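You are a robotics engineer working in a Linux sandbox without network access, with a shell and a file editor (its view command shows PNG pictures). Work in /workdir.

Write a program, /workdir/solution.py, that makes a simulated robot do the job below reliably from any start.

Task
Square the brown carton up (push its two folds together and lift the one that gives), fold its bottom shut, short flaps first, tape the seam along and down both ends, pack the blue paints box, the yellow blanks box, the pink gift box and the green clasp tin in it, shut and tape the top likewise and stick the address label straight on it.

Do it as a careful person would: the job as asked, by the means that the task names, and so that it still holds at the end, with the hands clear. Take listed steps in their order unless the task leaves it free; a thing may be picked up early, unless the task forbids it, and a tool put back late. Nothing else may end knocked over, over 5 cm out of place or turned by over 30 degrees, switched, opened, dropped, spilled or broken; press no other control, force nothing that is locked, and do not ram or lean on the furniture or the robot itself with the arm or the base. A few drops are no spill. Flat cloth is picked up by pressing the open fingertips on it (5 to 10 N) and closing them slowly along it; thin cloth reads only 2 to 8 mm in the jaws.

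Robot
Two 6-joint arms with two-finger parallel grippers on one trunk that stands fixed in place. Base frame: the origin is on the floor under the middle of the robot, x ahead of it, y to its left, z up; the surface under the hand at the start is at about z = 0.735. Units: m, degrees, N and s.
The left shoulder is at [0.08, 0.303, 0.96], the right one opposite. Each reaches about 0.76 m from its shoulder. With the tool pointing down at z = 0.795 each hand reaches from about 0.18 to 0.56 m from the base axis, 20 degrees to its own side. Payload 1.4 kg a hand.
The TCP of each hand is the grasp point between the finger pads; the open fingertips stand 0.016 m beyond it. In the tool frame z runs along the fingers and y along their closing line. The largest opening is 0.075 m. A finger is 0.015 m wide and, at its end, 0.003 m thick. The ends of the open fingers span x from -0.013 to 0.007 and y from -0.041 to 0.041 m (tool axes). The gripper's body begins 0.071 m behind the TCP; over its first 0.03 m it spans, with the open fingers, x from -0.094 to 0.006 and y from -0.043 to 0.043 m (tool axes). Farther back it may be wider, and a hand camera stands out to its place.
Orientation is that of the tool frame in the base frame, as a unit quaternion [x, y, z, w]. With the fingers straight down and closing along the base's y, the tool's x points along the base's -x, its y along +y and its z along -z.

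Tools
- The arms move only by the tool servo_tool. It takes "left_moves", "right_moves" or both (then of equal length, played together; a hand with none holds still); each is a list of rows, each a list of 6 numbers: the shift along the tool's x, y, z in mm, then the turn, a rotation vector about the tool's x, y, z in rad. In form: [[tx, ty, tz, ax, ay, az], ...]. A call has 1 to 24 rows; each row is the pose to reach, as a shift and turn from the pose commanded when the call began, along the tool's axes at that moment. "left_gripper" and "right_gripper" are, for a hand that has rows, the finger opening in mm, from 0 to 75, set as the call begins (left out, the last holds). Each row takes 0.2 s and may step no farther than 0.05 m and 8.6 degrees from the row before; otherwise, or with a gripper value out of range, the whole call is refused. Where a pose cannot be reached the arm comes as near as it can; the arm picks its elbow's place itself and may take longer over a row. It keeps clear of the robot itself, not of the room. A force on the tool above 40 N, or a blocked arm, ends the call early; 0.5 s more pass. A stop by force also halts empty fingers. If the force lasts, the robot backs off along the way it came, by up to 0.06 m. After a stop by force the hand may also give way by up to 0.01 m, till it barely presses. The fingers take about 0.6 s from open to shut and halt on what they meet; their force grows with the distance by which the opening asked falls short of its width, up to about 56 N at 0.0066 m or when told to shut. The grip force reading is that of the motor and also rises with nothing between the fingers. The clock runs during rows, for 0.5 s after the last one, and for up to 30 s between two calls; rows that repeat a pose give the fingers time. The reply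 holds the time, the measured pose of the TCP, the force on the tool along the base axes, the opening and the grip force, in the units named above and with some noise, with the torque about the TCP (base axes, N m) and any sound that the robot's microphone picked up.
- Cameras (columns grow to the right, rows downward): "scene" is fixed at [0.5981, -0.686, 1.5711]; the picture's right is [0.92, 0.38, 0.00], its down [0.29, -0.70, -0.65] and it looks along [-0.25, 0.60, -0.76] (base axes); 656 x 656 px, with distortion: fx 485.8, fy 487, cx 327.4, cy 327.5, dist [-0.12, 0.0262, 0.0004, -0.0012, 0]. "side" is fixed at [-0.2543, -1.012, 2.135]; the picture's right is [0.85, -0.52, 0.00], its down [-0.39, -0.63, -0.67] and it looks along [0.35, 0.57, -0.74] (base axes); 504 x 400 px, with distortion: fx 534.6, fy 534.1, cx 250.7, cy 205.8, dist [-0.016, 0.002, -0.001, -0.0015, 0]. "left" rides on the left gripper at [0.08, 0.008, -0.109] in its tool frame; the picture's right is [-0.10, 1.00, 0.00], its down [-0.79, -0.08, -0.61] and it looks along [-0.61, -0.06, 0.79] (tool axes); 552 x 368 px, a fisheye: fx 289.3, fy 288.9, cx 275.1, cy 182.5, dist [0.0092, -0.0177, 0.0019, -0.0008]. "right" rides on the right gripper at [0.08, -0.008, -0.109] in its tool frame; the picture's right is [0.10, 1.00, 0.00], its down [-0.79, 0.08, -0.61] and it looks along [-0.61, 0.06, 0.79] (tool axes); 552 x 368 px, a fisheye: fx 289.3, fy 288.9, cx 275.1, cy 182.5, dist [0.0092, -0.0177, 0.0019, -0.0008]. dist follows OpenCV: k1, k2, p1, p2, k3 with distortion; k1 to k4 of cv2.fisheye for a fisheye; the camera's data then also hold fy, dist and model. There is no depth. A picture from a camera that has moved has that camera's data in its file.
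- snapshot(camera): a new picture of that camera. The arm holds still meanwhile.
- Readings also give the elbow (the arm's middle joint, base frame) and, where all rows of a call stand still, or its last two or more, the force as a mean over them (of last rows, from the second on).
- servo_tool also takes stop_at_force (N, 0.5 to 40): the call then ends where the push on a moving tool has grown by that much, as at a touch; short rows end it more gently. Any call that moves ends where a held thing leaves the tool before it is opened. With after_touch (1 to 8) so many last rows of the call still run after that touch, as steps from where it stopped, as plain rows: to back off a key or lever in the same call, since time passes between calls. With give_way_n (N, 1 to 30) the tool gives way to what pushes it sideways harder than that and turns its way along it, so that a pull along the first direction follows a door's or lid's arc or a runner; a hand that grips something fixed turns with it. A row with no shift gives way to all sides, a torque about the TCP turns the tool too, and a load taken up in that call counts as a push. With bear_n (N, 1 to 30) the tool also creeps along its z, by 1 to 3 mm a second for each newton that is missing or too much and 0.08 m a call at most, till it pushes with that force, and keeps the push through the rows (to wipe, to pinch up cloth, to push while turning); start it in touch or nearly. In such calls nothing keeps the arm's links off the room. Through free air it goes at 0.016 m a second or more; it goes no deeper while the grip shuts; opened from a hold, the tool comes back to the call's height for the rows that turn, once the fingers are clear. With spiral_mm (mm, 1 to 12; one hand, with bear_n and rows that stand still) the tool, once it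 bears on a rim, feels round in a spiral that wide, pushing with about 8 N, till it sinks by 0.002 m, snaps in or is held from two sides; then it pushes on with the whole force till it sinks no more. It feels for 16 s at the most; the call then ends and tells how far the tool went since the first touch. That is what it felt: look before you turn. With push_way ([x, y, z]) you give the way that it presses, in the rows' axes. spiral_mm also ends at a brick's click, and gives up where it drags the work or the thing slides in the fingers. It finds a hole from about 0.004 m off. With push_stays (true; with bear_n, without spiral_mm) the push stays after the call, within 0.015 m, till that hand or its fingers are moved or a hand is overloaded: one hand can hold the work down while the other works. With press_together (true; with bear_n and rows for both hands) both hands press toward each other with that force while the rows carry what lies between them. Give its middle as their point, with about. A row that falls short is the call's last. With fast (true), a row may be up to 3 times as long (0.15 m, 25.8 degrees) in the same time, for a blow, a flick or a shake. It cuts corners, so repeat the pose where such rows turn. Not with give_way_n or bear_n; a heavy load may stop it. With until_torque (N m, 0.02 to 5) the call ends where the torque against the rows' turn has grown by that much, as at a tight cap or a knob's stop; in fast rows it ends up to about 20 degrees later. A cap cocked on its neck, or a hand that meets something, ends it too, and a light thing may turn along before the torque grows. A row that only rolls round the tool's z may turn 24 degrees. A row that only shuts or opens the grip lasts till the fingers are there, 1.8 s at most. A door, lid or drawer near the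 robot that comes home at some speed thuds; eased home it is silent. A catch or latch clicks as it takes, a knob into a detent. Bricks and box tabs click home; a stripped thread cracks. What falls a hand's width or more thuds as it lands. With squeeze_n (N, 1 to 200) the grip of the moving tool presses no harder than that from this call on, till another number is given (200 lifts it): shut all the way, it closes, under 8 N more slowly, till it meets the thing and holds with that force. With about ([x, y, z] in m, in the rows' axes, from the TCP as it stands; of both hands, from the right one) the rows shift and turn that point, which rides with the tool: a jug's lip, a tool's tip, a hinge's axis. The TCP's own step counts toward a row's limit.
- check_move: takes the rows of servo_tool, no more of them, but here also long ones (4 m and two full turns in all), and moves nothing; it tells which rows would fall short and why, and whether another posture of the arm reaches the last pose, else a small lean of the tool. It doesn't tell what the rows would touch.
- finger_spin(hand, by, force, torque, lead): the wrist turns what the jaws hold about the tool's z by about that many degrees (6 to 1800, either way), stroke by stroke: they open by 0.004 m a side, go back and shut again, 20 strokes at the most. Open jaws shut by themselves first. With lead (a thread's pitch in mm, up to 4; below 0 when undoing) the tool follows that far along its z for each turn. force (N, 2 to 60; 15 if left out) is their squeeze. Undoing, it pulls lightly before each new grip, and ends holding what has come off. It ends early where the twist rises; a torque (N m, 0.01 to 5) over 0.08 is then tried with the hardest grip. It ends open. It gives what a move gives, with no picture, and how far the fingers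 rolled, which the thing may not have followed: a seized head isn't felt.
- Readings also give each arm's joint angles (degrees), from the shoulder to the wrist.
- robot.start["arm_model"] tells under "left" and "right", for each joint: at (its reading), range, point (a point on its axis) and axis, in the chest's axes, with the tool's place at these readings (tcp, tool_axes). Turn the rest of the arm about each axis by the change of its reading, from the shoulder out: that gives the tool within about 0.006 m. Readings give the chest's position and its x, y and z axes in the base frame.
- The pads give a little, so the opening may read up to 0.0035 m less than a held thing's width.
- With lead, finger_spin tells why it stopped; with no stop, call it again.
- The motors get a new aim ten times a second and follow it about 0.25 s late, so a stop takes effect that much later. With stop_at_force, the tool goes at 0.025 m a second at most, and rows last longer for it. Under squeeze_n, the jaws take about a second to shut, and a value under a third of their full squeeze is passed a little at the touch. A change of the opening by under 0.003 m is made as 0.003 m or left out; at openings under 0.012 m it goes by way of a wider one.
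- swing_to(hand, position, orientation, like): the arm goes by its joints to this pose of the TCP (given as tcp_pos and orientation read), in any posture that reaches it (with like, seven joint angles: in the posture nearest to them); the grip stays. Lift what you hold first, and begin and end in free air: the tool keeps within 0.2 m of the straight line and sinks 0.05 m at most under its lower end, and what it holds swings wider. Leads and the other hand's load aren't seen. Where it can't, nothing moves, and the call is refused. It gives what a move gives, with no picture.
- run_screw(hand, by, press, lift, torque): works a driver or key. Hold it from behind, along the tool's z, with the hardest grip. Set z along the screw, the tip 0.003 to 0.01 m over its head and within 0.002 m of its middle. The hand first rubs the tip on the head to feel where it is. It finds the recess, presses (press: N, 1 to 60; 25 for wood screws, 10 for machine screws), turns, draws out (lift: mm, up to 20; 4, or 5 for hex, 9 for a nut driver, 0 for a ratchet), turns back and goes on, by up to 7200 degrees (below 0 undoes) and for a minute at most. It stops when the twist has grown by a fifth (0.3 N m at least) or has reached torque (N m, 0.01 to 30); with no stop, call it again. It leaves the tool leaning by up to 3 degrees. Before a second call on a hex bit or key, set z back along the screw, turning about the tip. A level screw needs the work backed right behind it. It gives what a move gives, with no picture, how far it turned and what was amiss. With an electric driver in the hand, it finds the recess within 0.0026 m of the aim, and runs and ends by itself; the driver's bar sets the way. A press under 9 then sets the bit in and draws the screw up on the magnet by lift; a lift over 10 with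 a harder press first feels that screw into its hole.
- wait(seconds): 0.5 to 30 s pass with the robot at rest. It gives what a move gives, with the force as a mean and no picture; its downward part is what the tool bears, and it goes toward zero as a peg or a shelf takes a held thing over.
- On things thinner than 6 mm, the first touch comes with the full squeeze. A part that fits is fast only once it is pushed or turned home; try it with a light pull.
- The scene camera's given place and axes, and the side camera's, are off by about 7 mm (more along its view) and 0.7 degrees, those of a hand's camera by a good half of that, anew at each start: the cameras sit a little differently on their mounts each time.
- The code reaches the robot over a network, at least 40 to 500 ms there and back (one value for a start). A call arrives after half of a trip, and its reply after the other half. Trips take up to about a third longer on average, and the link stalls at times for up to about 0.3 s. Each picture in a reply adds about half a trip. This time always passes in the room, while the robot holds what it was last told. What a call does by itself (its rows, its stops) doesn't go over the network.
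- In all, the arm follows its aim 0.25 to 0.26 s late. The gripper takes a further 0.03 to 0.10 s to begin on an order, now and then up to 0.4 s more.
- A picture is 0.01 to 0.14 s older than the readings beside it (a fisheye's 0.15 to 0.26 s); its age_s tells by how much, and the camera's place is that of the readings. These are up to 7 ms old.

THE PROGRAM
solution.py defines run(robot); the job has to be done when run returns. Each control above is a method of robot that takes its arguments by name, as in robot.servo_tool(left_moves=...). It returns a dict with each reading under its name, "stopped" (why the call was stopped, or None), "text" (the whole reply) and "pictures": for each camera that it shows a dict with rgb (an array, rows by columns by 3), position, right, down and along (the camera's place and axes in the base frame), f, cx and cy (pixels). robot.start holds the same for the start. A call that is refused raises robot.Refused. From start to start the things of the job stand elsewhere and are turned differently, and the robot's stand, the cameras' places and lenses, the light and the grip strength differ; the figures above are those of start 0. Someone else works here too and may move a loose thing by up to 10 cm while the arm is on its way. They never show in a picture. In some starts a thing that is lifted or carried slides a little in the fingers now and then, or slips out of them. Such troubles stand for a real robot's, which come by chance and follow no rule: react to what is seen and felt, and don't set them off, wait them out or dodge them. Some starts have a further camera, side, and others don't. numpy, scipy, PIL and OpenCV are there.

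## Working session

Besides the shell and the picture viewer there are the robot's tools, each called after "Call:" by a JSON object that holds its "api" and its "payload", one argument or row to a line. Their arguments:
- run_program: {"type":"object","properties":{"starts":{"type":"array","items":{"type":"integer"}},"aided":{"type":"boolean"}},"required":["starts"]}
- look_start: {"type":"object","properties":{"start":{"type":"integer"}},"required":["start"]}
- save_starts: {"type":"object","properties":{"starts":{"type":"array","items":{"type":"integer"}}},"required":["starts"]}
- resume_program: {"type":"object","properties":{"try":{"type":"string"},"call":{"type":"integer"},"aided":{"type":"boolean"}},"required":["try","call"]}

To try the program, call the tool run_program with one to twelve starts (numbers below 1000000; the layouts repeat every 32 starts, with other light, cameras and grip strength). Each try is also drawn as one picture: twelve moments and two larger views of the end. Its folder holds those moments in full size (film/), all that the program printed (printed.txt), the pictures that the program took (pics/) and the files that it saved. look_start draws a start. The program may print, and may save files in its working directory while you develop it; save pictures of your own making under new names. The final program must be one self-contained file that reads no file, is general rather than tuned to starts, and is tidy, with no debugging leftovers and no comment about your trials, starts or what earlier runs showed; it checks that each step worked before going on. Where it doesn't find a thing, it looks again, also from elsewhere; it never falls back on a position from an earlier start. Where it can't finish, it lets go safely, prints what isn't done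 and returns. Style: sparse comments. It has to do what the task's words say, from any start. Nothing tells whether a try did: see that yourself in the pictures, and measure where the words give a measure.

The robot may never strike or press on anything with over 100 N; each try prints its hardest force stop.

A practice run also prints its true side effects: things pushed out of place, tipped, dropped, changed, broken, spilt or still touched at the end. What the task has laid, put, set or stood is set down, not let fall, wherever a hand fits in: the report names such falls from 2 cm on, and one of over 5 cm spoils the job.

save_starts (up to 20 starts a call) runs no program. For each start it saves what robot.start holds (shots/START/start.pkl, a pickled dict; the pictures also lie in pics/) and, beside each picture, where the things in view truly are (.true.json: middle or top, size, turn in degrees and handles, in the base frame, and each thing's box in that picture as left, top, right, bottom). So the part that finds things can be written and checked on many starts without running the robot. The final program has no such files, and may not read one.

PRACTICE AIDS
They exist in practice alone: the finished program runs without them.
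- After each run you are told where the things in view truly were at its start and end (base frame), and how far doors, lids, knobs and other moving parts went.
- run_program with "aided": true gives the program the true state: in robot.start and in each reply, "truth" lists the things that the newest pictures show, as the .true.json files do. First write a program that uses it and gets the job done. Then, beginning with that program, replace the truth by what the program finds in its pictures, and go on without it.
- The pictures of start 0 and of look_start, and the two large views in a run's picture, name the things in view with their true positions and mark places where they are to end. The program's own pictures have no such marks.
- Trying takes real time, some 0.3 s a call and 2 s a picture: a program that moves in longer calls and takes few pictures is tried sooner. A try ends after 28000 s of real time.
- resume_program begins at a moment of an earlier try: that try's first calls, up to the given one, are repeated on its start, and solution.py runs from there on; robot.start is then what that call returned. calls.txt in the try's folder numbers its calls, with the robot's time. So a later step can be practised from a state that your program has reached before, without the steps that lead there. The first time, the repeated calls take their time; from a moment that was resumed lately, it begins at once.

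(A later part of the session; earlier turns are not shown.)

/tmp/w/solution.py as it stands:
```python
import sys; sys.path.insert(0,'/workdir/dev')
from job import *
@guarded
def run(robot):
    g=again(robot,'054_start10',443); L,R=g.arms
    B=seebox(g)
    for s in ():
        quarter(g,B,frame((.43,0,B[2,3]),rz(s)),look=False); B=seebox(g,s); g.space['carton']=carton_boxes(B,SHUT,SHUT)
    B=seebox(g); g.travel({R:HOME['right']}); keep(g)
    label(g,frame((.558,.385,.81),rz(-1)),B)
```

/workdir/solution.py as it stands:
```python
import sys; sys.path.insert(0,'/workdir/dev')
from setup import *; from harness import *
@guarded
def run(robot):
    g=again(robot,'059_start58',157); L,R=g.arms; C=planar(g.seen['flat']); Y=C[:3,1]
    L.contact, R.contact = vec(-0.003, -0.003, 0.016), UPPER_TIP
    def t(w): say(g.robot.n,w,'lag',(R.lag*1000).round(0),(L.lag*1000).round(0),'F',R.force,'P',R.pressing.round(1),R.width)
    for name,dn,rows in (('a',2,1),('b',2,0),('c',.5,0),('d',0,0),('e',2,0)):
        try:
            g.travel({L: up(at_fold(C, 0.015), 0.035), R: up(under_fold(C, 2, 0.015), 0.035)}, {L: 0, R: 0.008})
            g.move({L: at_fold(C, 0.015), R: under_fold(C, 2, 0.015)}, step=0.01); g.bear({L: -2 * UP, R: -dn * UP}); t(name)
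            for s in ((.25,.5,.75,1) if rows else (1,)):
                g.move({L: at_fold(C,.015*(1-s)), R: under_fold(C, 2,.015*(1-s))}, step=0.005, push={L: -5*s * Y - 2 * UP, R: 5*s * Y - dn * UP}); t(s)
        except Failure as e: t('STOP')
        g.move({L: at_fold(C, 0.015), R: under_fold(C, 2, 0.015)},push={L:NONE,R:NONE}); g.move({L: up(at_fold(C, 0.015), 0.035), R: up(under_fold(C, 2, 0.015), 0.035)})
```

```bash
cd /workdir; for r in 053 054 055 056 057; do d=$(ls -d runs/${r}_* | head -1); echo "=== $d"; cat $d/solution.py 2>/dev/null | tail -n +5 | cut -c1-260; done; for r in 053 054 055; do echo "=== $r"; grep -v "^  \[" runs/${r}_start10/log.txt | cut -c1-190 | tail -n 48; done
```

```text
=== runs/053_start10
    g=again(robot,'052_start10',304); L,R=g.arms
    for name,a in (('pink gift box',((0,.003,.0),-.037,-4,-15,.015)),('green clasp tin',((.025,.028,.022),.028,10,6))):
        B=upright(g); g.space['carton']=carton_boxes(B,low=SHUT); pack(g,name,B,*a); keep(g)
        if 'pink' in name: g.travel({L:frame((.33,.33,.95),down(0))})
    B=upright(g); shut_short(g,B,130); keep(g); shut_long(g,seebox); keep(g)
=== runs/054_start10
    g=again(robot,'053_start10',402); L,R=g.arms; G=frame((.526,-.398,.764),rz(-83))
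    for k in (0,1):
        fetch(g,G); B=seebox(g); g.space['carton']=carton_boxes(B,SHUT,SHUT); g.travel({R:gun_at(at(B,(-.17,0,.1)),heading(B[:3,0]),115)@REVERSED})
        tape_pass(g,B,0,not k); snap(g); park(g,G); snap(g); keep(g); G=gun_now(g)
        if k: break
        B=seebox(g); quarter(g,B,frame(B[:3,3],rz(25)),look=False); B=seebox(g,25)
        quarter(g,B,frame((.43,0,B[2,3]),rz(-68)),look=False); B=seebox(g); g.space['carton']=carton_boxes(B,SHUT,SHUT)
        hold=lambda h:tip(at(B,(.07,0,.053+h)),B[:3,:3]@down(180,30))
        g.travel({L:hold(.04)},left_gripper=50); g.move({L:hold(0)},step=.012); g.move({L:hold(0)},rows=2,push={L:-UP*12}); keep(g)
    g.move({L:L.goal},rows=2,push={L:O}); g.move({L:L.within(up(L.goal,.04))}); B=seebox(g); keep(g)
    label(g,frame((.558,.385,.81),rz(-1)),B)
=== runs/055_start10
    g=again(robot,'054_start10',443); L,R=g.arms
    B=seebox(g)
    for s in (42,-48,-68):
        quarter(g,B,frame((.43,0,B[2,3]),rz(s)),look=False); B=seebox(g,s); g.space['carton']=carton_boxes(B,SHUT,SHUT)
    B=seebox(g); g.travel({R:HOME['right']}); keep(g)
    label(g,frame((.558,.385,.81),rz(-1)),B)
=== runs/056_start10
    g=again(robot,'053_start10',402); L,R=g.arms; G=frame((.526,-.398,.764),rz(-83))
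    fetch(g,G); B=seebox(g); g.space['carton']=carton_boxes(B,SHUT,SHUT); X=B[:3,0]; s=heading(X); g.grasp=REVERSED
    g.travel({R:gun_at(at(B,(-.15,0,.093)),s,115)@REVERSED}); snap(g,q=1)
    g.grasp=inv(true_gun(g,R.pose@inv(g.grasp)))@R.pose; load(R,g.grasp); keep(g)
    def go(x,z,b,F=O,**k): g.move({R:gun_at(at(B,(x,0,z+.053)),s,b)@g.grasp,L:L.goal},push={R:F,L:-UP*14-X*(F@X)},**k)
    where=lambda:at(inv(B),at(R.pose,R.contact))-(0,0,.053)
    def ro(t):
        snap(g,q=1); T=true_gun(g,R.pose@inv(g.grasp))
        say(g.robot.n,t,'roller',(where()*1000).round(0),'true',((at(inv(B),at(T,ROLLER))-(0,0,.053))*1000).round(0),'P',(R.pressing@B[:3,:3]).round(1),'F',(R.force@B[:3,:3]).round(1),g.robot.truth['red tape gun']['n']==g.robot.n,g.robot.truth['brown carton'][
    b=112; go(-.15,-.046,b); ro('near'); go(-.124,-.046,b,X*1.5,step=.012); x=where()[0]; ro('touch')
    for F in (2.5,3.5,4.5,5.5,7,9):
        go(x,-.046,b,X*F,rows=2); ro(F); go(x,-.015,b,X*F+UP*.5,step=.007); rip='rip' in g.robot.last['text']; ro('up')
        if rip: break
        go(x-.012,-.015,b); go(x-.012,-.046,b); go(x,-.046,b,X)
    keep(g)
    for z in (-.004,.004,.012): go(x,z,b,X*3+UP*.5,step=.005); ro('edge')
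    go(-.09,.012,b,X-UP*2,step=.008); ro('over'); go(-.08,.012,b,X-UP*5,step=.005); ro('top'); go(-.02,.012,100,X*.5-UP*5,step=.009); ro('top')
=== runs/057_start10
    g=again(robot,'056_start10',410); L,R=g.arms; G=frame((.526,-.398,.764),rz(-83))
    B=seebox(g); g.space['carton']=carton_boxes(B,SHUT,SHUT); X=B[:3,0]; s=heading(X)
    def go(x,z,b,F=O,**k): g.move({R:gun_at(at(B,(x,0,z+.053)),s,b)@g.grasp,L:L.goal},push={R:F,L:-UP*14-X*(F@X)},**k)
    where=lambda:at(inv(B),at(R.pose,R.contact))-(0,0,.053)
    def ro(t):
        snap(g,q=1); T=true_gun(g,R.pose@inv(g.grasp))
        say(g.robot.n,t,'roller',(where()*1000).round(0),'true',((at(inv(B),at(T,ROLLER))-(0,0,.053))*1000).round(0),'P',(R.pressing@B[:3,:3]).round(1),'F',(R.force@B[:3,:3]).round(1),g.robot.truth['red tape gun']['n']==g.robot.n,g.robot.truth['brown carton'][
    b=112; go(-.15,-.046,b); ro('near'); go(-.124,-.046,b,X*1.5,step=.012); x=where()[0]; ro('touch')
    for F in (3.3,4,4.7,5.5,7,9):
        go(x,-.046,b,X*F,rows=2); ro(F); go(x,-.015,b,X*F+UP*.5,step=.007); rip='heard: rip' in g.robot.last['text']; ro('up')
        if rip: break
        go(x-.012,-.015,b); go(x-.012,-.046,b); go(x,-.046,b,X)
    keep(g)
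    for z in (-.004,.004,.012): go(x,z,b,X*3+UP*.5,step=.005); ro('edge')
    go(-.09,.012,b,X-UP*2,step=.008); ro('over'); go(-.08,.012,b,X-UP*5,step=.005); ro('top'); go(-.02,.012,100,X*.5-UP*5,step=.009); ro('top')
=== 053
344 green clasp tin {'centre': [0.401, 0.007, 0.758], 'size': [0.047, 0.047, 0.034], 'yaw': 23.0, 'tilt': 6, 'foot_top_z': [0.738, 0.777], 'n': 344}
   in box [26. 27. 23.]
== checkpoint 344 
345  C[0.505, 0.025, 0.787] y-66 t90 bwk=88.6 fbf=90.2 lbf=89.8 lw=91.4 rw=91.4
350 45 l miss [-5.  7. -3.] P [ 1.4 -3.2 -2.4] r miss [ 0. -5.  0.] P [-0.6  2.6 -2.2]
351  C[0.505, 0.025, 0.787] y-66 t90 bbfk=90.1 bwk=88.6 lbf=89.8 ltf=46.5 lw=91.4 rbf=89.8 rtf=40.6 rw=91.4
352 90 l miss [-4.  5. -2.] P [ 0.6 -1.  -2.9] r miss [-3.  0.  3.] P [ 0.8  0.6 -4.1]
353  C[0.505, 0.025, 0.787] y-66 t90 bbfk=90.1 bwk=88.6 lbf=89.8 ltf=91.3 lw=91.4 rbf=89.8 rtf=86.7 rw=91.4
354 135 l miss [0. 2. 0.] P [-1.1  1.8 -1.3] r miss [-2. -3. -2.] P [ 1.4 -1.2 -4.3]
355  C[0.505, 0.025, 0.787] y-66 t90 bbfk=90.1 bwk=88.6 fbf=90.1 lbf=89.8 ltf=133.8 lw=91.4 rbf=89.8 rtf=132.9 rw=91.4
356 150 l miss [-5. 10. -6.] P [-1.3  2.8  2.4] r miss [-2. -4. -3.] P [ 1.9 -2.2 -5.4]
357  C[0.505, 0.025, 0.787] y-66 t90 bbfk=90.1 bwk=88.6 fbf=90.1 lbf=89.8 ltf=156.6 lw=91.4 rbf=89.8 rtf=134.1 rw=91.4
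358 172 l miss [-3.  3.  1.] P [-1.2  3.4  0.6] r miss [-2. -4. -3.] P [ 1.9 -2.2 -5.4]
359  C[0.505, 0.025, 0.787] y-66 t90 bbfk=90.1 bwk=88.6 fbf=90.1 lbf=89.8 ltf=172 lw=91.4 rbf=89.8 rtf=134.1 rw=91.4
362  C[0.505, 0.026, 0.787] y-66 t90 bbfk=90 bwk=88.6 lbf=89.8 ltf=94 lw=91.4 rbf=89.8 rtf=77.9 rw=91.4
== checkpoint 362 
363  C[0.505, 0.026, 0.787] y-66 t90 bbfk=90 bwk=88.6 lbf=89.8 ltf=94 lw=91.4 rbf=89.8 rtf=77.9 rw=91.4
367 pinch l miss [1. 0. 1.] P [ 0.3 -0.6 -0.9] r miss [-3.  3. -1.] P [ 0.3 -1.3 -0.3]
368  C[0.504, 0.026, 0.787] y-66 t90 bbfk=90 bwk=88.6 fbf=90.1 ltf=93.9 lw=91.4 rbf=89.8 rtf=107.7 rw=91.4
369 twist l miss [2. 0. 3.] P [ 1.3 -1.  -4.6] r miss [-4.  4. -2.] P [ 0.4 -1.6 -0. ]
370  C[0.503, 0.026, 0.787] y-66 t90 bbfk=90 bwk=88.6 fbf=90.1 ftf=37.2 ltf=93.9 lw=91.4 rbf=89.7 rtf=108.4 rw=91.4
right from [  13.   45.   63.   85.   45. -106.] room 13 space 0.015 other 0.176
right to [ 55.  -4. 159. -41. -28.  13.] room 13 space 0.020 other 0.079
374  C[0.503, 0.026, 0.787] y-65 t90 bbfk=90 bwk=88.6 fbf=90 ftf=36.7 lbf=89.7 ltf=93.9 lw=91.4 rbf=89.7 rtf=87.4 rw=91.4
376 4 l miss [3. 1. 4.] P [-3.  -2.7 -3. ] r miss [-2.  4.  3.] P [ 8.2  3.4 -3.6]
377  C[0.506, 0.032, 0.787] y-65 t90 bbfk=90 btfk=17 bwk=88.6 fbf=90 ftf=36.8 lbf=89.7 ltf=93.9 lw=91.4 rtf=87.4 rw=91.4
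378 6 l miss [2. 1. 3.] P [-4.9 -3.2 -2.9] r miss [-1.  4.  3.] P [ 7.1  2.8 -1.4]
379  C[0.506, 0.032, 0.787] y-64 t90 bbfk=90 btfk=18.5 bwk=88.6 fbf=90 ftf=36.8 lbf=89.7 ltf=93.9 lw=91.4 rtf=87.4 rw=91.4
380 8 l miss [ 1. -0.  3.] P [-6.9 -3.7 -2.7] r miss [5. 5. 9.] P [4.5 1.7 0.5]
381  C[0.506, 0.032, 0.787] y-64 t90 bbfk=90 btfk=21.7 bwk=88.6 fbf=90 ftf=36.8 lbf=89.7 ltf=93.9 lw=91.4 rtf=87.4 rw=91.4
382 40 l miss [3. 2. 4.] P [-1.7 -2.  -1.8] r miss [ 6.  9. 19.] P [ 6.   2.9 -6.4]
383  C[0.506, 0.032, 0.787] y-64 t90 bbfk=90 btfk=39 bwk=88.6 fbf=90 ftf=36.7 lbf=89.7 ltf=93.9 lw=91.4 rtf=87.4 rw=91.4
384 65 l miss [3. 2. 4.] P [-0.6 -1.6 -1.9] r miss [ 7. 11. 16.] P [ 3.1  1.1 -6.1]
385  C[0.506, 0.032, 0.787] y-64 t90 bbfk=90 btfk=62.5 bwk=88.6 fbf=90 ftf=36.6 lbf=89.7 ltf=93.9 lw=91.4 rbf=89.7 rtf=87.4 rw=91.4
386 90 l miss [4. 2. 5.] P [ 0.8 -1.5 -2.1] r miss [ 8. 12. 14.] P [-0.1 -0.9 -4.6]
387  C[0.506, 0.032, 0.787] y-64 t90 bbfk=90 btfk=86.9 bwk=88.6 fbf=90 ftf=36.4 lbf=89.7 ltf=93.9 lw=91.4 rbf=89.7 rtf=89.4 rw=91.4
390  C[0.506, 0.032, 0.787] y-64 t90 bbfk=90 btfk=90.4 bwk=88.6 fbf=90 ftf=25.8 ltf=93.9 lw=91.4 rbf=89.7 rtf=90.7 rw=91.4
391 55 l miss [10.  1. 10.] P [-2.9 -1.4 -4. ] r miss [5. 3. 6.] P [  0.3   0.4 -12.4]
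392  C[0.503, 0.033, 0.787] y-63 t90 bbfk=90 btfk=90.4 bwk=88.6 fbf=90 ftf=42.6 ltf=93.9 lw=91.4 rbf=89.7 rtf=90.7 rw=91.4
393 72 l miss [ 5. -1.  4.] P [-2.9  0.  -5.8] r miss [5. 3. 6.] P [  0.3   0.4 -12.5]
394  C[0.503, 0.033, 0.787] y-63 t90 bbfk=90 btfk=90.4 bwk=88.6 fbf=90 ftf=71.5 lbf=89.7 ltf=93.9 lw=91.4 rbf=89.7 rtf=90.7 rw=91.4
395 90 l miss [ 4. -1.  6.] P [-0.3  0.1 -9.6] r miss [5. 3. 5.] P [  0.3   0.4 -12.5]
396  C[0.503, 0.033, 0.787] y-63 t90 bbfk=90 btfk=90.5 bwk=88.6 ftf=90.4 lbf=89.7 ltf=93.9 lw=91.4 rbf=89.7 rtf=91.4 rw=91.4
397  C[0.503, 0.033, 0.787] y-63 t90 bbfk=90 btfk=90.5 bwk=88.6 ftf=90.4 lbf=89.7 ltf=93.9 lw=91.4 rbf=89.7 rtf=91.4 rw=91.4
401 hold l miss [ 3. -7.  2.] P [  0.9   0.3 -15.1]
402  C[0.503, 0.033, 0.787] y-63 t90 bbfk=90 btfk=90.5 bwk=88.6 fbf=90 ftf=90.3 lbf=89.7 ltf=93.9 lw=91.4 rtf=91.6 rw=91.4
== checkpoint 402 
real time 191
=== 054
gun 0.0218
407  C[0.502, 0.034, 0.787] y-64 t90 bbfk=90 btfk=90.5 bwk=88.6 fbf=90 ftf=90.2 lbf=89.7 ltf=93.7 lw=91.4 rtf=91.5
grasp [-55. -20. -11.] (np.float64(0.006172483922329527), np.float64(1.8702336040825167))
415 near roller [-150.   -1.  -47.] P [-0.1  1.5  1. ]
417 wall roller [-115.    1.  -44.] P [2.5 2.2 1.4]
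418 up roller [-116.   -0.   -8.] P [2.5 2.8 1.9]
419 edge roller [-106.   -1.   18.] P [1.1 3.  1.4]
420 over roller [-77.   0.  20.] P [-0.4  0.2 -2.6]
421 top roller [-72.  -0.  18.] P [ 0.  -0.3 -5.5]
422 top roller [-17.  -3.  18.] P [ 0.2 -0.4 -5.5]
426 top roller [60. -3. 17.] P [ 0.1  0.6 -4.8]
428 tilt roller [52. -2. 12.] P [-1.   2.  -1.6]
429 off roller [ 45. -13. 118.] P [-0.4  0.1 -1.8]
430  C[0.502, 0.034, 0.787] y-64 t90 bbfk=90 btfk=90.3 bwk=88.6 ftf=90.3 ltf=93.7 lw=91.4 rtf=90 rw=91.4
436 lower r miss [-5. -1.  0.] P [-0.2  0.7  0.4]
437 lower r miss [-4. -1.  0.] P [-0.3  0.8  0.5]
438 lower r miss [-3. -2.  1.] P [-0.3  0.9  0.4]
439 lower r miss [-2. -2.  6.] P [-0.2  0.5 -0.2]
440 laid r miss [ 3. -2. -0.] P [-0.8  0.6  1.3]
[ 3. -2. -3.]
443  C[0.502, 0.034, 0.787] y-64 t90 bbfk=90 btfk=90.3 bwk=88.6 ftf=90.3 ltf=93.7 lw=91.4 rtf=90 rw=91.4
== checkpoint 443 
444  C[0.502, 0.034, 0.787] y-64 t90 bbfk=90 btfk=90.3 bwk=88.6 ftf=90.3 ltf=93.7 lw=91.4 rtf=90 rw=91.4
448 clasp l miss [ 0. -1.  1.] P [ 2.8 -4.7 -0.9] r miss [-3.  0. -2.] P [-2.1  4.   0.8]
449 turn l miss [0. 0. 1.] P [ 0.2 -4.9  0.1] r miss [-1.  0. -2.] P [-0.5  4.7  0.8]
450 turn l miss [3. 2. 0.] P [-2.1 -4.9  0.1] r miss [1. 3. 0.] P [1.1 3.9 1.1]
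451 turn l miss [4. 2. 0.] P [-4.5 -3.3  1.9] r miss [1. 3. 1.] P [ 3.7  3.4 -0.5]
Traceback (most recent call last):
  File "/workdir/dev/harness.py", line 51, in run
    try: f(robot)
         ~^^^^^^^
  File "solution.py", line 10, in run
    B=seebox(g); quarter(g,B,frame(B[:3,3],rz(25)),look=False); B=seebox(g,25)
                 ~~~~~~~^^^^^^^^^^^^^^^^^^^^^^^^^^^^^^^^^^^^^^
  File "/workdir/dev/job.py", line 47, in quarter
    g.move({arm:[w[arm] for w in way] for arm in g.arms},push=squeeze(a0+by*(i+1)/n,5),swing=9); note(g,'turn',L,R)
    ~~~~~~^^^^^^^^^^^^^^^^^^^^^^^^^^^^^^^^^^^^^^^^^^^^^^^^^^^^^^^^^^^^^^^^^^^^^^^^^^^^^^^^^^^^^
  File "/workdir/dev/rig.py", line 232, in move
    raise Failure(f'the {arm.name} hand cannot reach there')
rig.Failure: the right hand cannot reach there

real time 210
=== 055
444  C[0.502, 0.034, 0.787] y-64 t90 btfk=90.3 bwk=88.6 ftf=90.2 ltf=93.7 lw=91.4 rtf=90 rw=91.4
448 clasp l miss [-0. -1.  0.] P [ 3.  -4.5 -1.2] r miss [-3.  2. -1.] P [-2.1  3.7  0.6]
449 turn l miss [-2.  3. -1.] P [ 0.8 -5.7 -0.9] r miss [-2.  1. -1.] P [ 0.3  5.  -0.4]
450 turn l miss [2. 4. 0.] P [-2.3 -5.2  0.1] r miss [3. 4. 2.] P [0.8 3.5 1.4]
451 turn l miss [6. 5. 1.] P [-4.7 -3.8  0.6] r miss [5. 4. 2.] P [2.1 2.6 1.5]
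455  C[0.482, -0.055, 0.787] y-137 t90 btfk=90.2 bwk=88.6 ftf=90.1 ltf=93.7 lw=91.4 rtf=89.9 rw=91.4
459 clasp l miss [-0. -1. -3.] P [ 1.5 -3.1  4. ] r miss [-3.  3.  9.] P [-4.   1.9  1.2]
460 turn l miss [-8. -1. -8.] P [-0.  -2.9  4.9] r miss [-1.  1.  9.] P [-0.3  5.9 -3.2]
461 turn l miss [-7.  1. -9.] P [-0.2 -4.8  1.3] r miss [2. 0. 9.] P [ 4.5  8.3 -6.7]
462 turn l miss [ -6.   4. -10.] P [-1.3 -5.6 -0.5] r miss [ 5.  0. 12.] P [ 6.9  7.4 -7.5]
463 turn l miss [ -1.   5. -11.] P [-3.8 -4.3  0.4] r miss [ 7. -3. 12.] P [ 5.3  4.5 -5.1]
467  C[0.379, -0.056, 0.787] y139 t90 btfk=90.1 bwk=88.6 ftf=90.1 ltf=93.6 lw=91.4 rtf=89.8 rw=91.4
471 clasp l miss [ 2. -1. -1.] P [ 1.3 -3.   4.2] r miss [-3.  1. 10.] P [-4.6  1.8  2.3]
472 turn l miss [-6.  3. -5.] P [ 0.8 -4.2  3.2] r miss [-6.  3.  9.] P [ 0.6  5.9 -3.7]
476  C[0.357, -0.029, 0.788] y115 t90 btfk=90.1 bwk=88.6 ftf=90 ltf=93.6 lw=91.4 rtf=89.8 rw=91.4
477  C[0.357, -0.029, 0.788] y115 t90 btfk=90.1 bwk=88.6 ftf=90 ltf=93.6 lw=91.4 rtf=89.8 rw=91.4
== checkpoint 478 
484 label l miss [ 0. -1. -9.] P [-3.5  0.2  1.7]
w 0.0002
== checkpoint 487 
489 peeled l miss [ 8.  1. -6.] P [-7.4  0.7  3.4]
491 address label {'centre': [0.528, 0.38, 0.85], 'size': [0.076, 0.114, 0.0], 'yaw': -92.0, 'tilt': 41, 'foot_top_z': [0.815, 0.886], 'n': 491}
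496 address label {'centre': [0.444, 0.021, 0.892], 'size': [0.076, 0.114, 0.0], 'yaw': -157.0, 'tilt': 39, 'foot_top_z': [0.855, 0.93], 'n': 496}
== checkpoint 496 
497 0.04 l miss [-5. -2. -7.] P [ 1.2 -0.5 -0.3]
498 address label {'centre': [0.447, 0.015, 0.864], 'size': [0.076, 0.114, 0.0], 'yaw': -157.0, 'tilt': 22, 'foot_top_z': [0.84, 0.889], 'n': 498}
499 0.02 l miss [-3. -1. -4.] P [ 1.  -0.7 -0.6]
500 address label {'centre': [0.449, 0.013, 0.855], 'size': [0.076, 0.114, 0.0], 'yaw': -157.0, 'tilt': 8, 'foot_top_z': [0.84, 0.87], 'n': 500}
501 0.006 l miss [-2. -3.  3.] P [ 1.2 -0.9 -1.9]
502 address label {'centre': [0.449, 0.012, 0.849], 'size': [0.076, 0.114, 0.0], 'yaw': -157.0, 'tilt': 0, 'foot_top_z': [0.84, 0.857], 'n': 502}
== checkpoint 503 
509 address label {'centre': [0.448, 0.012, 0.848], 'size': [0.076, 0.114, 0.0], 'yaw': -157.0, 'tilt': 0, 'foot_top_z': [0.84, 0.856], 'n': 509}
511 out l miss [ 2. -1. -1.] P [-0.1 -0.5 -1.5] r miss [  8. -15.   5.] P [-1.1  1.6 -1.6]
514 address label {'centre': [0.447, 0.014, 0.841], 'size': [0.076, 0.114, 0.0], 'yaw': -157.0, 'tilt': 0, 'foot_top_z': [0.84, 0.842], 'n': 514}
518 address label {'centre': [0.428, 0.05, 0.841], 'size': [0.076, 0.114, 0.0], 'yaw': -157.0, 'tilt': 0, 'foot_top_z': [0.84, 0.842], 'n': 518}
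real time 258
```

```bash
cd /workdir; for r in 056 057; do echo "=== $r"; cut -c1-210 runs/${r}_start10/log.txt | tail -n 26; done; ls runs/055_start10 runs/055_start10/film runs/048_start10/pics | head -60; cat tools/show.sh tools/mont.py tools/dry.py
```

```text
=== 056
gun 0.0218
407  C[0.502, 0.034, 0.787] y-64 t90 btfk=90.5 bwk=88.6 ftf=90.2 ltf=93.7 lw=91.4 rtf=91.5 rw=91.4
== checkpoint 410 
412 near roller [-144.    8.  -54.] true [-163.    6.  -61.] P [-0.1 -0.4  0.4] F [-1.7 -0.1 -2.4] True [0.502, 0.034, 0.787]
414 touch roller [-111.    4.  -45.] true [-126.    6.  -54.] P [-0.2  1.4  1.1] F [-1.2 -3.9 -6.6] True [0.502, 0.034, 0.787]
416 2.5 roller [-108.   -0.  -44.] true [-123.    3.  -54.] P [2.2 0.8 0.2] F [-4.8 -5.3 -6.3] True [0.502, 0.034, 0.787]
418 up roller [-109.   -3.  -10.] true [-123.    3.  -22.] P [1.8 2.1 1.3] F [-2.9  1.2 -7. ] True [0.502, 0.034, 0.787]
== checkpoint 418 
420 edge roller [-109.   -3.   -2.] true [-123.    3.  -14.] P [2.1 2.8 1.9] F [-2.9 -0.4 -8.1] True [0.502, 0.034, 0.787]
422 edge roller [-109.   -3.    7.] true [-123.    3.   -5.] P [2.1 2.7 1.8] F [-2.3  0.7 -7.7] True [0.502, 0.034, 0.787]
424 edge roller [-94.  -3.  24.] true [-101.    6.   12.] P [0.1 3.8 1.9] F [-1.   0.2 -6.7] True [0.502, 0.034, 0.787]
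426 over roller [-75.   2.  22.] true [-87.   8.  11.] P [ 0.2 -1.9 -4.1] F [-2.3 -3.9 -2.3] True [0.502, 0.034, 0.787]
  [427] servo_tool None ['heard: rip']
428 top roller [-70.   0.  19.] true [-81.   5.  12.] P [ 0.3 -1.5 -6.4] F [-3.4 -2.7  0.7] True [0.502, 0.034, 0.787]
  [429] servo_tool None ['heard: rip, rip']
430 top roller [-19.  -5.  20.] true [-37.   1.  11.] P [ 0.4 -0.7 -6. ] F [-1.1 -0.1 -1.8] True [0.502, 0.034, 0.787]
real time 118
=== 057
  [435] servo_tool None ['heard: snap']
  [437] servo_tool None ['heard: rip']
438 5.5 roller [-106.    1.  -43.] true [-124.    4.  -54.] P [4.6 1.1 0.1] F [-6.4 -3.7 -8. ] True [0.502, 0.034, 0.787]
  [439] servo_tool None ['heard: snap, rip']
440 up roller [-106.    0.  -13.] true [-123.    7.  -26.] P [4.6 1.4 1. ] F [-4.5  0.4 -8.2] True [0.502, 0.034, 0.787]
  [442] servo_tool None ['heard: snap']
  [444] servo_tool None ['heard: rip']
445 7 roller [-104.    1.  -43.] true [-123.    5.  -53.] P [5.7 1.8 0.6] F [-8.1 -4.2 -6.8] True [0.502, 0.034, 0.787]
  [446] servo_tool None ['heard: snap, rip']
447 up roller [-105.    1.  -14.] true [-124.    9.  -28.] P [5.6 2.5 1.7] F [-6.  -0.2 -8.5] True [0.502, 0.034, 0.787]
  [449] servo_tool None ['heard: snap']
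  [451] servo_tool None ['heard: rip']
452 9 roller [-102.    2.  -44.] true [-124.    5.  -55.] P [7.6 1.5 0.1] F [-9.  -1.5 -5.3] True [0.502, 0.034, 0.787]
  [453] servo_tool None ['heard: snap, rip']
454 up roller [-101.    3.  -13.] true [-124.    9.  -30.] P [7.5 1.7 1. ] F [-8.4  0.2 -8.6] True [0.502, 0.034, 0.787]
  [456] servo_tool None ['heard: snap']
== checkpoint 457 
459 edge roller [-108.   -2.   -0.] true [-123.    4.  -13.] P [2.3 1.4 0.9] F [-2.3 -0.2 -7.7] True [0.502, 0.034, 0.787]
461 edge roller [-108.   -2.    7.] true [-123.    3.   -7.] P [2.2 1.9 1.3] F [-3.4  0.1 -8.1] True [0.502, 0.034, 0.787]
463 edge roller [-101.   -3.   21.] true [-116.    4.    9.] P [1.5 1.9 0.6] F [-1.9  0.6 -6.1] True [0.502, 0.034, 0.787]
465 over roller [-79.  -0.  22.] true [-90.   3.  12.] P [ 0.4 -1.4 -3.8] F [-3.  -4.2 -1.5] True [0.502, 0.034, 0.787]
  [466] servo_tool None ['heard: rip']
467 top roller [-72.  -1.  20.] true [-83.   2.  12.] P [ 0.5 -1.5 -6.6] F [-1.6 -3.3  0.2] True [0.502, 0.034, 0.787]
  [468] servo_tool None ['heard: rip, rip']
469 top roller [-16.  -4.  20.] true [-33.   2.  11.] P [-0.  -0.1 -5.6] F [-0.6 -0.6 -1.2] True [0.502, 0.034, 0.787]
real time 203
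runs/048_start10/pics:
271_scene.json
271_scene.png
280_scene.json
280_scene.png
290_scene.json
290_scene.png
292_scene.json
292_scene.png
294_scene.json
294_scene.png
298_scene.json
298_scene.png
305_scene.json
305_scene.png
307_scene.json
307_scene.png
309_scene.json
309_scene.png
313_scene.json
313_scene.png
315_scene.json
315_scene.png
316_scene.json
316_scene.png
328_scene.json
328_scene.png
334_scene.json
334_scene.png
338_scene.json
338_scene.png
339_scene.json
339_scene.png
354_scene.json
354_scene.png
360_scene.json
360_scene.png
364_scene.json
364_scene.png
365_scene.json
365_scene.png
377_scene.json
377_scene.png

runs/055_start10:
calls.txt
ck
film
film.png
log.txt
pics
printed.txt
snaps
solution.py
trace.txt

runs/055_start10/film:
00_579s.png
01_645s.png
02_647s.png
#!/bin/bash
# show.sh RUN PATTERN [width]: log lines of all starts of a run
for d in /workdir/runs/$1_start*; do echo "## ${d##*_start}"; grep -E "$2" $d/log.txt | sed -E 's/np.float64//g; s/ (rw|lw)=[-0-9.]*//g; s/  +/ /g; s/\[ /[/g; s/\. / /g; s/\.\]/]/g' | cut -c1-${3:-170}; done
import sys, cv2, numpy as np
def montage(files, out, cols=4, scale=1.0, crop=None, labels=None):
    ims=[]
    for i,f in enumerate(files):
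        im=cv2.imread(f) if isinstance(f,str) else f
        if im is None: continue
        if crop: im=im[crop[1]:crop[3],crop[0]:crop[2]]
        im=cv2.resize(im,None,fx=scale,fy=scale,interpolation=cv2.INTER_CUBIC if scale>1 else cv2.INTER_AREA)
        lab = labels[i] if labels else (f[-28:] if isinstance(f,str) else str(i))
        cv2.putText(im,lab,(3,12),cv2.FONT_HERSHEY_SIMPLEX,0.4,(0,255,255),1)
        ims.append(im)
    h=max(i.shape[0] for i in ims); w=max(i.shape[1] for i in ims)
    rows=(len(ims)+cols-1)//cols
    M=np.zeros((rows*h,cols*w,3),np.uint8)
    for k,im in enumerate(ims):
        r,c=divmod(k,cols); M[r*h:r*h+im.shape[0],c*w:c*w+im.shape[1]]=im
    cv2.imwrite(out,M)
if __name__=='__main__':
    import argparse
    a=argparse.ArgumentParser(); a.add_argument('out'); a.add_argument('files',nargs='+'); a.add_argument('-c',type=int,default=4); a.add_argument('-s',type=float,default=1.0); a.add_argument('-r',type=int,nargs=4,default=None)
    x=a.parse_args(); montage(x.files,x.out,x.c,x.s,x.r)
"""kinematic dry run with ideal tracking and an oracle for the eyes: dry.py module Class 'statements' [layouts]"""
import sys,os,importlib; sys.path.insert(0,'/workdir/dev'); os.makedirs('/tmp/dry',exist_ok=True); os.chdir('/tmp/dry')
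from vt import *
import harness,traceback
M=importlib.import_module(sys.argv[1]); globals().update({k:v for k,v in vars(M).items() if not k.startswith('__')})
LAY=pickle.load(open('/workdir/dev/layouts.pkl','rb'))
class Dry:
    class Refused(Exception): pass
    def __init__(s,n): s.start=start(n); s.n=0; s.rows=0; s.w={}; s.low={}
    def reading(s):
        r=dict(stopped=None,text='heard: rip, snap')
        for a in s.g.arms:
            q=a.aim; T=forward(a.side,q)[0]; n=a.name
            r.update({n+'_tcp_pos':T[:3,3],n+'_orientation':Rot.from_matrix(T[:3,:3]).as_quat(),n+'_joint angles':[-a.side*q[0],q[1],0,q[2],q[3],90+a.side*q[4],-a.side*q[5]],n+'_grip_width':s.w.get(n,.07),n+'_ft_force':(0,0,0)})
        return r
    def servo_tool(s,**k):
        s.n+=1; s.rows+=2.5+max(len(k.get(n+'_moves',())) for n in ('left','right'))
        who='/'.join([x.name for x in traceback.extract_stack() if x.name not in ('<module>','attempt','send','move','travel','settle','bear','grip','servo_tool','call','<genexpr>','<listcomp>')][-1:])
        for a in s.g.arms:
            if a.name+'_gripper' in k: s.w[a.name]=max(k[a.name+'_gripper']/1000,s.g.expect)
            if a.name+'_moves' in k:
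                b=a.balls(); fixed=[x for n in ('wall','board','label') for x in s.g.space[n]]
                for what,gap,lim in (('fixed',clearance(fixed,b),0.004),('trunk',clearance(Space().boxes(),b),-.012),('arm',arm_gap(b,s.g.other(a).balls()),-.01),('room',a.room(a.goal)/1000,-.001)):
                    if gap<lim: key=f'{who}:{a.name[0]}:{what}'; s.low[key]=min(s.low.get(key,1),round(gap*1000))
        return s.reading()
    def wait(s,**k): return s.reading()
    def peek(s): return ''
class Oracle(getattr(M,sys.argv[2])):
    expect=.002
    def look(s,name): return None
    def refit(s,name,pics,x,shift): return x
    def note_down(s,name,x,*a): return True
    def search(s,*a): pass
    def check_on(s,*a): pass
    def withdraw(s): s.robot.low['FAIL '+' '.join(traceback.format_exc().split('\n')[-2].split()[1:])+'@'+'/'.join(f.name for f in traceback.extract_tb(sys.exc_info()[2])[1:3])]=1
    def take(s,arm,name,hold):
        s.expect=M.GRIP_WIDTH[name]-.001
        try: super().take(arm,name,hold)
        finally: s.expect=.002
    def watch(s,shape,x,*a,**k): return np.array(x,float)
    def see_tube(s):
        x=np.r_[s.seen['flat'],0,M.OPEN]; s.space['flat']=carton_bulk(tube(x),OPEN,OPEN); s.stand_aside(filling(s.space['flat'])[:,:3],s.arms); return x
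    def __getattr__(s,n): raise AttributeError(n)
exec(open('/workdir/tools/oracle_more.py').read())
for n in map(int,sys.argv[4:]) if sys.argv[4:] else range(32):
    d=Dry(n); g=d.g=Oracle(d); seen,space,g.near,g.right,g.left=LAY[n]; g.seen=dict(seen); g.space.update(space); t=time.time(); err=''
    for a in g.arms: a.error=a.error*0; a.aim=vec(0,-12,101,78,0,0)
    for a in g.arms: a.note(d.reading()); a.rebase()
    try: exec(sys.argv[3])
    except Exception: err=traceback.format_exc()[-(700 if sys.argv[4:] else 0):] if sys.argv[4:] else 'EXC '+traceback.format_exc().split('\n')[-2]+'@'+'/'.join(f.name for f in traceback.extract_tb(sys.exc_info()[2])[2:5])
    print(n,'%ds/%ds'%(d.rows*.2,time.time()-t),*[f'{k}={v}' for k,v in d.low.items()],err,flush=True)
```

View /workdir/runs/055_start10/film.png

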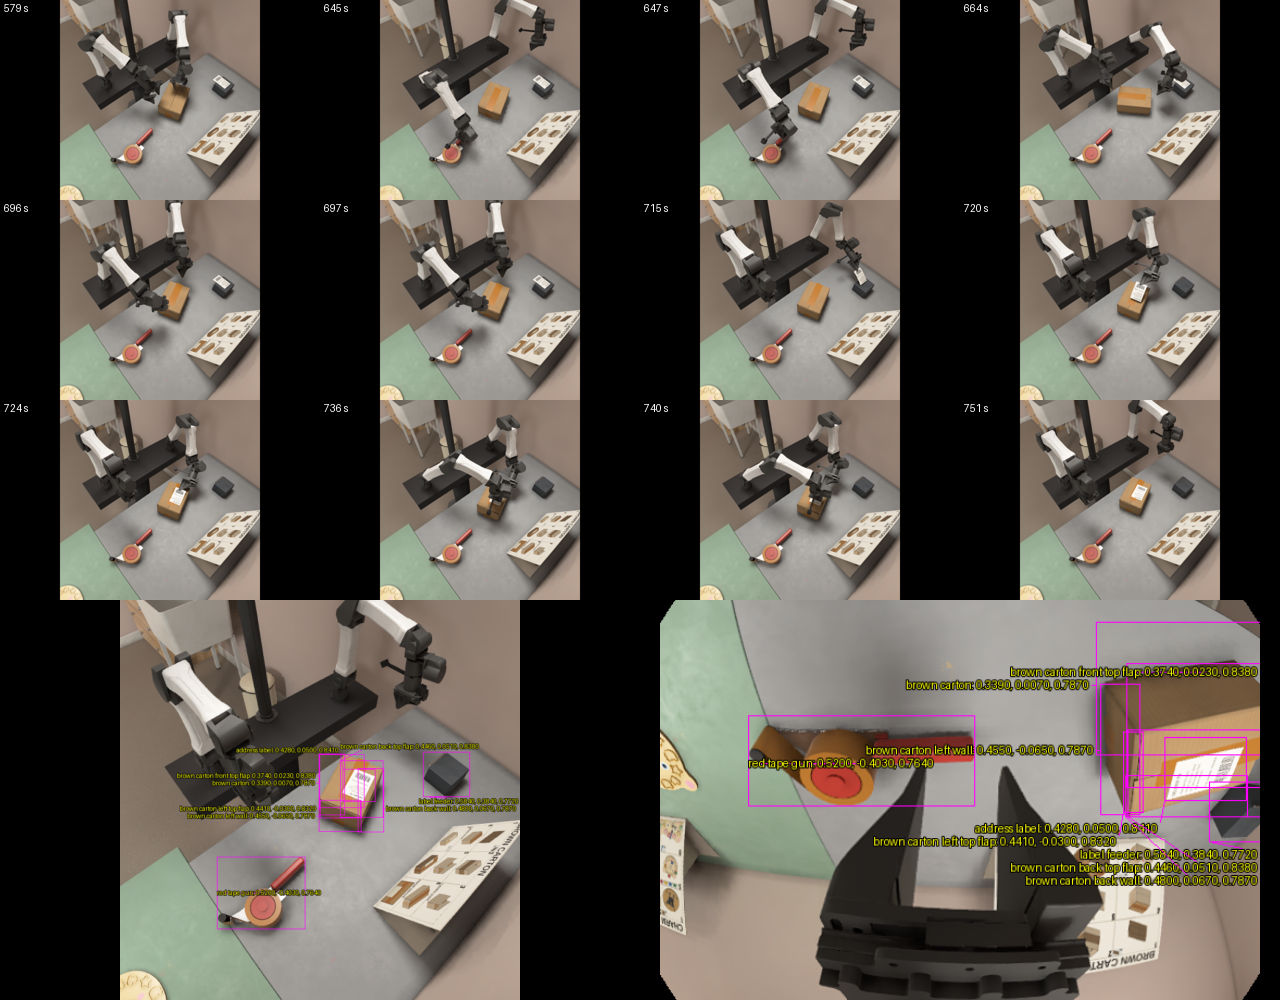

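```bash
cd /workdir; cut -c1-150 runs/057_start10/log.txt | head -n 24; echo; for r in 045 047; do grep -v "lower\|turn l" runs/${r}_start10/log.txt | cut -c1-130 | head -n 26; done; ls runs/057_start10/pics | tail -3; ls runs/048_start10/snaps | head -5; grep -n "carton" runs/059_start44/log.txt runs/059_start53/log.txt | cut -c1-220
```

```text
411  C[0.502, 0.034, 0.787] y-64 t90 btfk=90.5 bwk=88.6 ftf=90.1 ltf=93.7 lw=91.4 rtf=91.5 rw=91.4
413 near roller [-144.    7.  -54.] true [-164.    5.  -61.] P [-0.2 -0.3  0.5] F [-1.2 -0.6 -1.3] True [0.502, 0.034, 0.787]
415 touch roller [-111.    4.  -46.] true [-125.    6.  -56.] P [0.  1.3 0.8] F [-2.2 -5.  -7.6] True [0.502, 0.034, 0.787]
417 3.3 roller [-107.    0.  -44.] true [-124.    4.  -54.] P [ 2.8  0.7 -0. ] F [-6.5 -4.4 -7.1] True [0.502, 0.034, 0.787]
419 up roller [-109.   -4.   -9.] true [-124.    4.  -22.] P [2.7 1.7 0.7] F [-3.1  0.5 -8.4] True [0.502, 0.034, 0.787]
  [422] servo_tool None ['heard: rip']
424 4 roller [-107.   -1.  -42.] true [-124.    3.  -52.] P [3.  1.9 0.9] F [-5.5 -3.9 -6.4] True [0.502, 0.034, 0.787]
  [425] servo_tool None ['heard: snap, rip']
426 up roller [-108.   -1.  -12.] true [-123.    6.  -25.] P [3.  2.5 1.8] F [-2.9  0.4 -8.1] True [0.502, 0.034, 0.787]
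  [430] servo_tool None ['heard: snap, rip']
431 4.7 roller [-106.    2.  -45.] true [-123.    5.  -55.] P [3.8 1.6 0.8] F [-5.9 -2.7 -5.6] True [0.502, 0.034, 0.787]
  [432] servo_tool None ['heard: snap, rip']
433 up roller [-107.   -1.  -13.] true [-124.    5.  -27.] P [3.6 2.6 1.8] F [-3.8  0.5 -8.9] True [0.502, 0.034, 0.787]
  [435] servo_tool None ['heard: snap']
  [437] servo_tool None ['heard: rip']
438 5.5 roller [-106.    1.  -43.] true [-124.    4.  -54.] P [4.6 1.1 0.1] F [-6.4 -3.7 -8. ] True [0.502, 0.034, 0.787]
  [439] servo_tool None ['heard: snap, rip']
440 up roller [-106.    0.  -13.] true [-123.    7.  -26.] P [4.6 1.4 1. ] F [-4.5  0.4 -8.2] True [0.502, 0.034, 0.787]
  [442] servo_tool None ['heard: snap']
  [444] servo_tool None ['heard: rip']
445 7 roller [-104.    1.  -43.] true [-123.    5.  -53.] P [5.7 1.8 0.6] F [-8.1 -4.2 -6.8] True [0.502, 0.034, 0.787]
  [446] servo_tool None ['heard: snap, rip']
447 up roller [-105.    1.  -14.] true [-124.    9.  -28.] P [5.6 2.5 1.7] F [-6.  -0.2 -8.5] True [0.502, 0.034, 0.787]
  [449] servo_tool None ['heard: snap']

124  C[0.503, 0.038, 0.861] y119 t90 bbfk=90.5 bwk=88.5 fbf=89.8 lbf=95.4 rbf=95.2 rw=91.5
[0.437 0.002 0.861]
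grasp [-63. -28. -19.] (np.float64(0.018455696537303723), np.float64(2.5515133083644317))
131 near roller [-149.    1.  -45.] P [-0.5  1.4  1.4]
133 wall roller [-126.   -7.  -38.] P [ 4.4  0.6 -0.8]
  [134] servo_tool None ['heard: rip']
134 up roller [-124.   -4.   -2.] P [ 4.2  0.3 -0.2]
  [135] servo_tool None ['heard: rip']
135 edge roller [-82.   9.  20.] P [-0.4  1.3  0.3]
136 over roller [-73.   9.  10.] P [-0.2 -0.3 -1.5]
137 top roller [-65.   9.   9.] P [-0.1 -0.3 -4.1]
  [138] servo_tool None ['heard: rip, rip']
138 top roller [-29.   2.  11.] P [ 1.3 -1.3 -5.5]
  [142] servo_tool None ['heard: rip, rip']
142 top roller [46.  0. 11.] P [ 0.7 -0.2 -4.8]
  [143] servo_tool None ['heard: rip']
144 tilt roller [52.  4.  5.] P [ 0.7 -1.  -2.8]
  [145] servo_tool None ['heard: snap']
145 off roller [ 33. -11. 108.] P [-0.2  0.8 -0.9]
146  C[0.501, 0.041, 0.861] y119 t90 bbfk=90.5 bwk=88.7 fbf=90 lbf=94.6 lw=91.3 rbf=95.1 rw=91.3
== checkpoint 146 
155 laid r miss [ 2. -2.  8.] P [ 0.7 -0.7  2.3]
[ 2. -2. -4.]
157 red tape gun {'centre': [0.546, -0.41, 0.764], 'size': [0.307, 0.125, 0.058], 'yaw': -85.0, 'tilt': 0, 'foot_top_z': [0.735, 0
159  C[0.501, 0.041, 0.861] y119 t90 bbfk=90.5 bwk=88.7 fbf=90 lbf=94.6 lw=91.3 rbf=95.1 rw=91.3
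== checkpoint 159 
202  C[0.37, -0.052, 0.861] y-51 t90 bbfk=90.4 bwk=88.6 fbf=90 lbf=94.4 lw=91.4 rbf=94.9
grasp [-55. -23. -12.] (np.float64(0.006789651631015998), np.float64(2.02919449072302))
209 near roller [-151.    3.  -49.] P [ 0.5 -0.   0.3]
211 wall roller [-125.   -1.  -51.] P [3.6 3.1 2.1]
  [212] servo_tool None ['heard: rip, rip']
212 up roller [-127.   -1.  -16.] P [3.7 3.1 2.7]
  [213] servo_tool None ['heard: rip']
213 edge roller [-118.   -1.    9.] P [2.6 2.6 1.7]
214 edge roller [-97.   6.  13.] P [0.5 3.4 2.9]
215 over roller [-86.   2.  10.] P [ 0.4  0.9 -1.3]
  [216] servo_tool None ['heard: rip']
216 top roller [-82.   0.   8.] P [ 0.6  1.1 -3.7]
  [217] servo_tool None ['heard: rip, rip']
217 top roller [-24.   2.  13.] P [ 0.2 -0.1 -4.6]
  [218] servo_tool None ['heard: rip']
219 tilt roller [-17.   5.   1.] P [-0.5  0.9 -1.4]
  [220] servo_tool None ['heard: snap']
220 off roller [-46.  -5. 102.] P [ 0.5  0.  -1.4]
221  C[0.37, -0.052, 0.861] y-51 t90 bbfk=90.5 bwk=88.6 fbf=90.2 lbf=94.3 lw=91.4 rbf=94.9
== checkpoint 221 
  [228] servo_tool stopped in row 7 (right hand): the force on the tool changed by as much as was asked; the commanded pose now li
228 laid r miss [0. 0. 0.] P [ 0.3 -0.1 -0.6]
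[ 2. -8. -3.]
233  C[0.37, -0.052, 0.861] y-51 t90 bbfk=90.5 bwk=88.6 fbf=90.3 lbf=94.3 lw=91.4 rbf=94.9 rw=91.4
== checkpoint 233 
239 clasp l miss [21. -8.  5.] P [-28.8   6.9  15.7] r miss [ 11. -10.  -6.] P [-5.8  6.8 -0.2]
535_scene.png
537_scene.json
537_scene.png
0230_scene.pkl
0230_scene.png
0240_scene.pkl
0240_scene.png
0242_scene.pkl
runs/059_start44/log.txt:54:144 carton [ 0.426 -0.025] [-3. -0.  0.  0.  0.  0.] 0.98/184 shown 0.99 | C[0.432, 0.047, 0.737] y-94 t0 bwk=90.9 lw=89.1 rw=89.1
runs/059_start44/log.txt:57:154 carton [ 0.434 -0.008] [112.   6.   1.   0.   0.  -0.] 0.86/178 shown 0.91 | C[0.508, 0.011, 0.861] y111 t90 bbfk=-4.4 bwk=95.3 lw=84.7 rw=84.7
runs/059_start53/log.txt:60:179 carton [ 0.437 -0.094] [5. 1. 0. 0. 0. 0.] 0.98/215 shown 1.00 | C[0.43, -0.016, 0.737] y-86 t0 bwk=89.6 lw=90.4 rw=90.4
runs/059_start53/log.txt:63:190 carton [ 0.428 -0.002] [113.   2.   0.  -0.  -6.  -1.] 0.95/172 shown 0.78 | C[0.501, 0.031, 0.861] y112 t90 bbfk=-4.5 bwk=92.2 lw=87.8 rw=87.8
```

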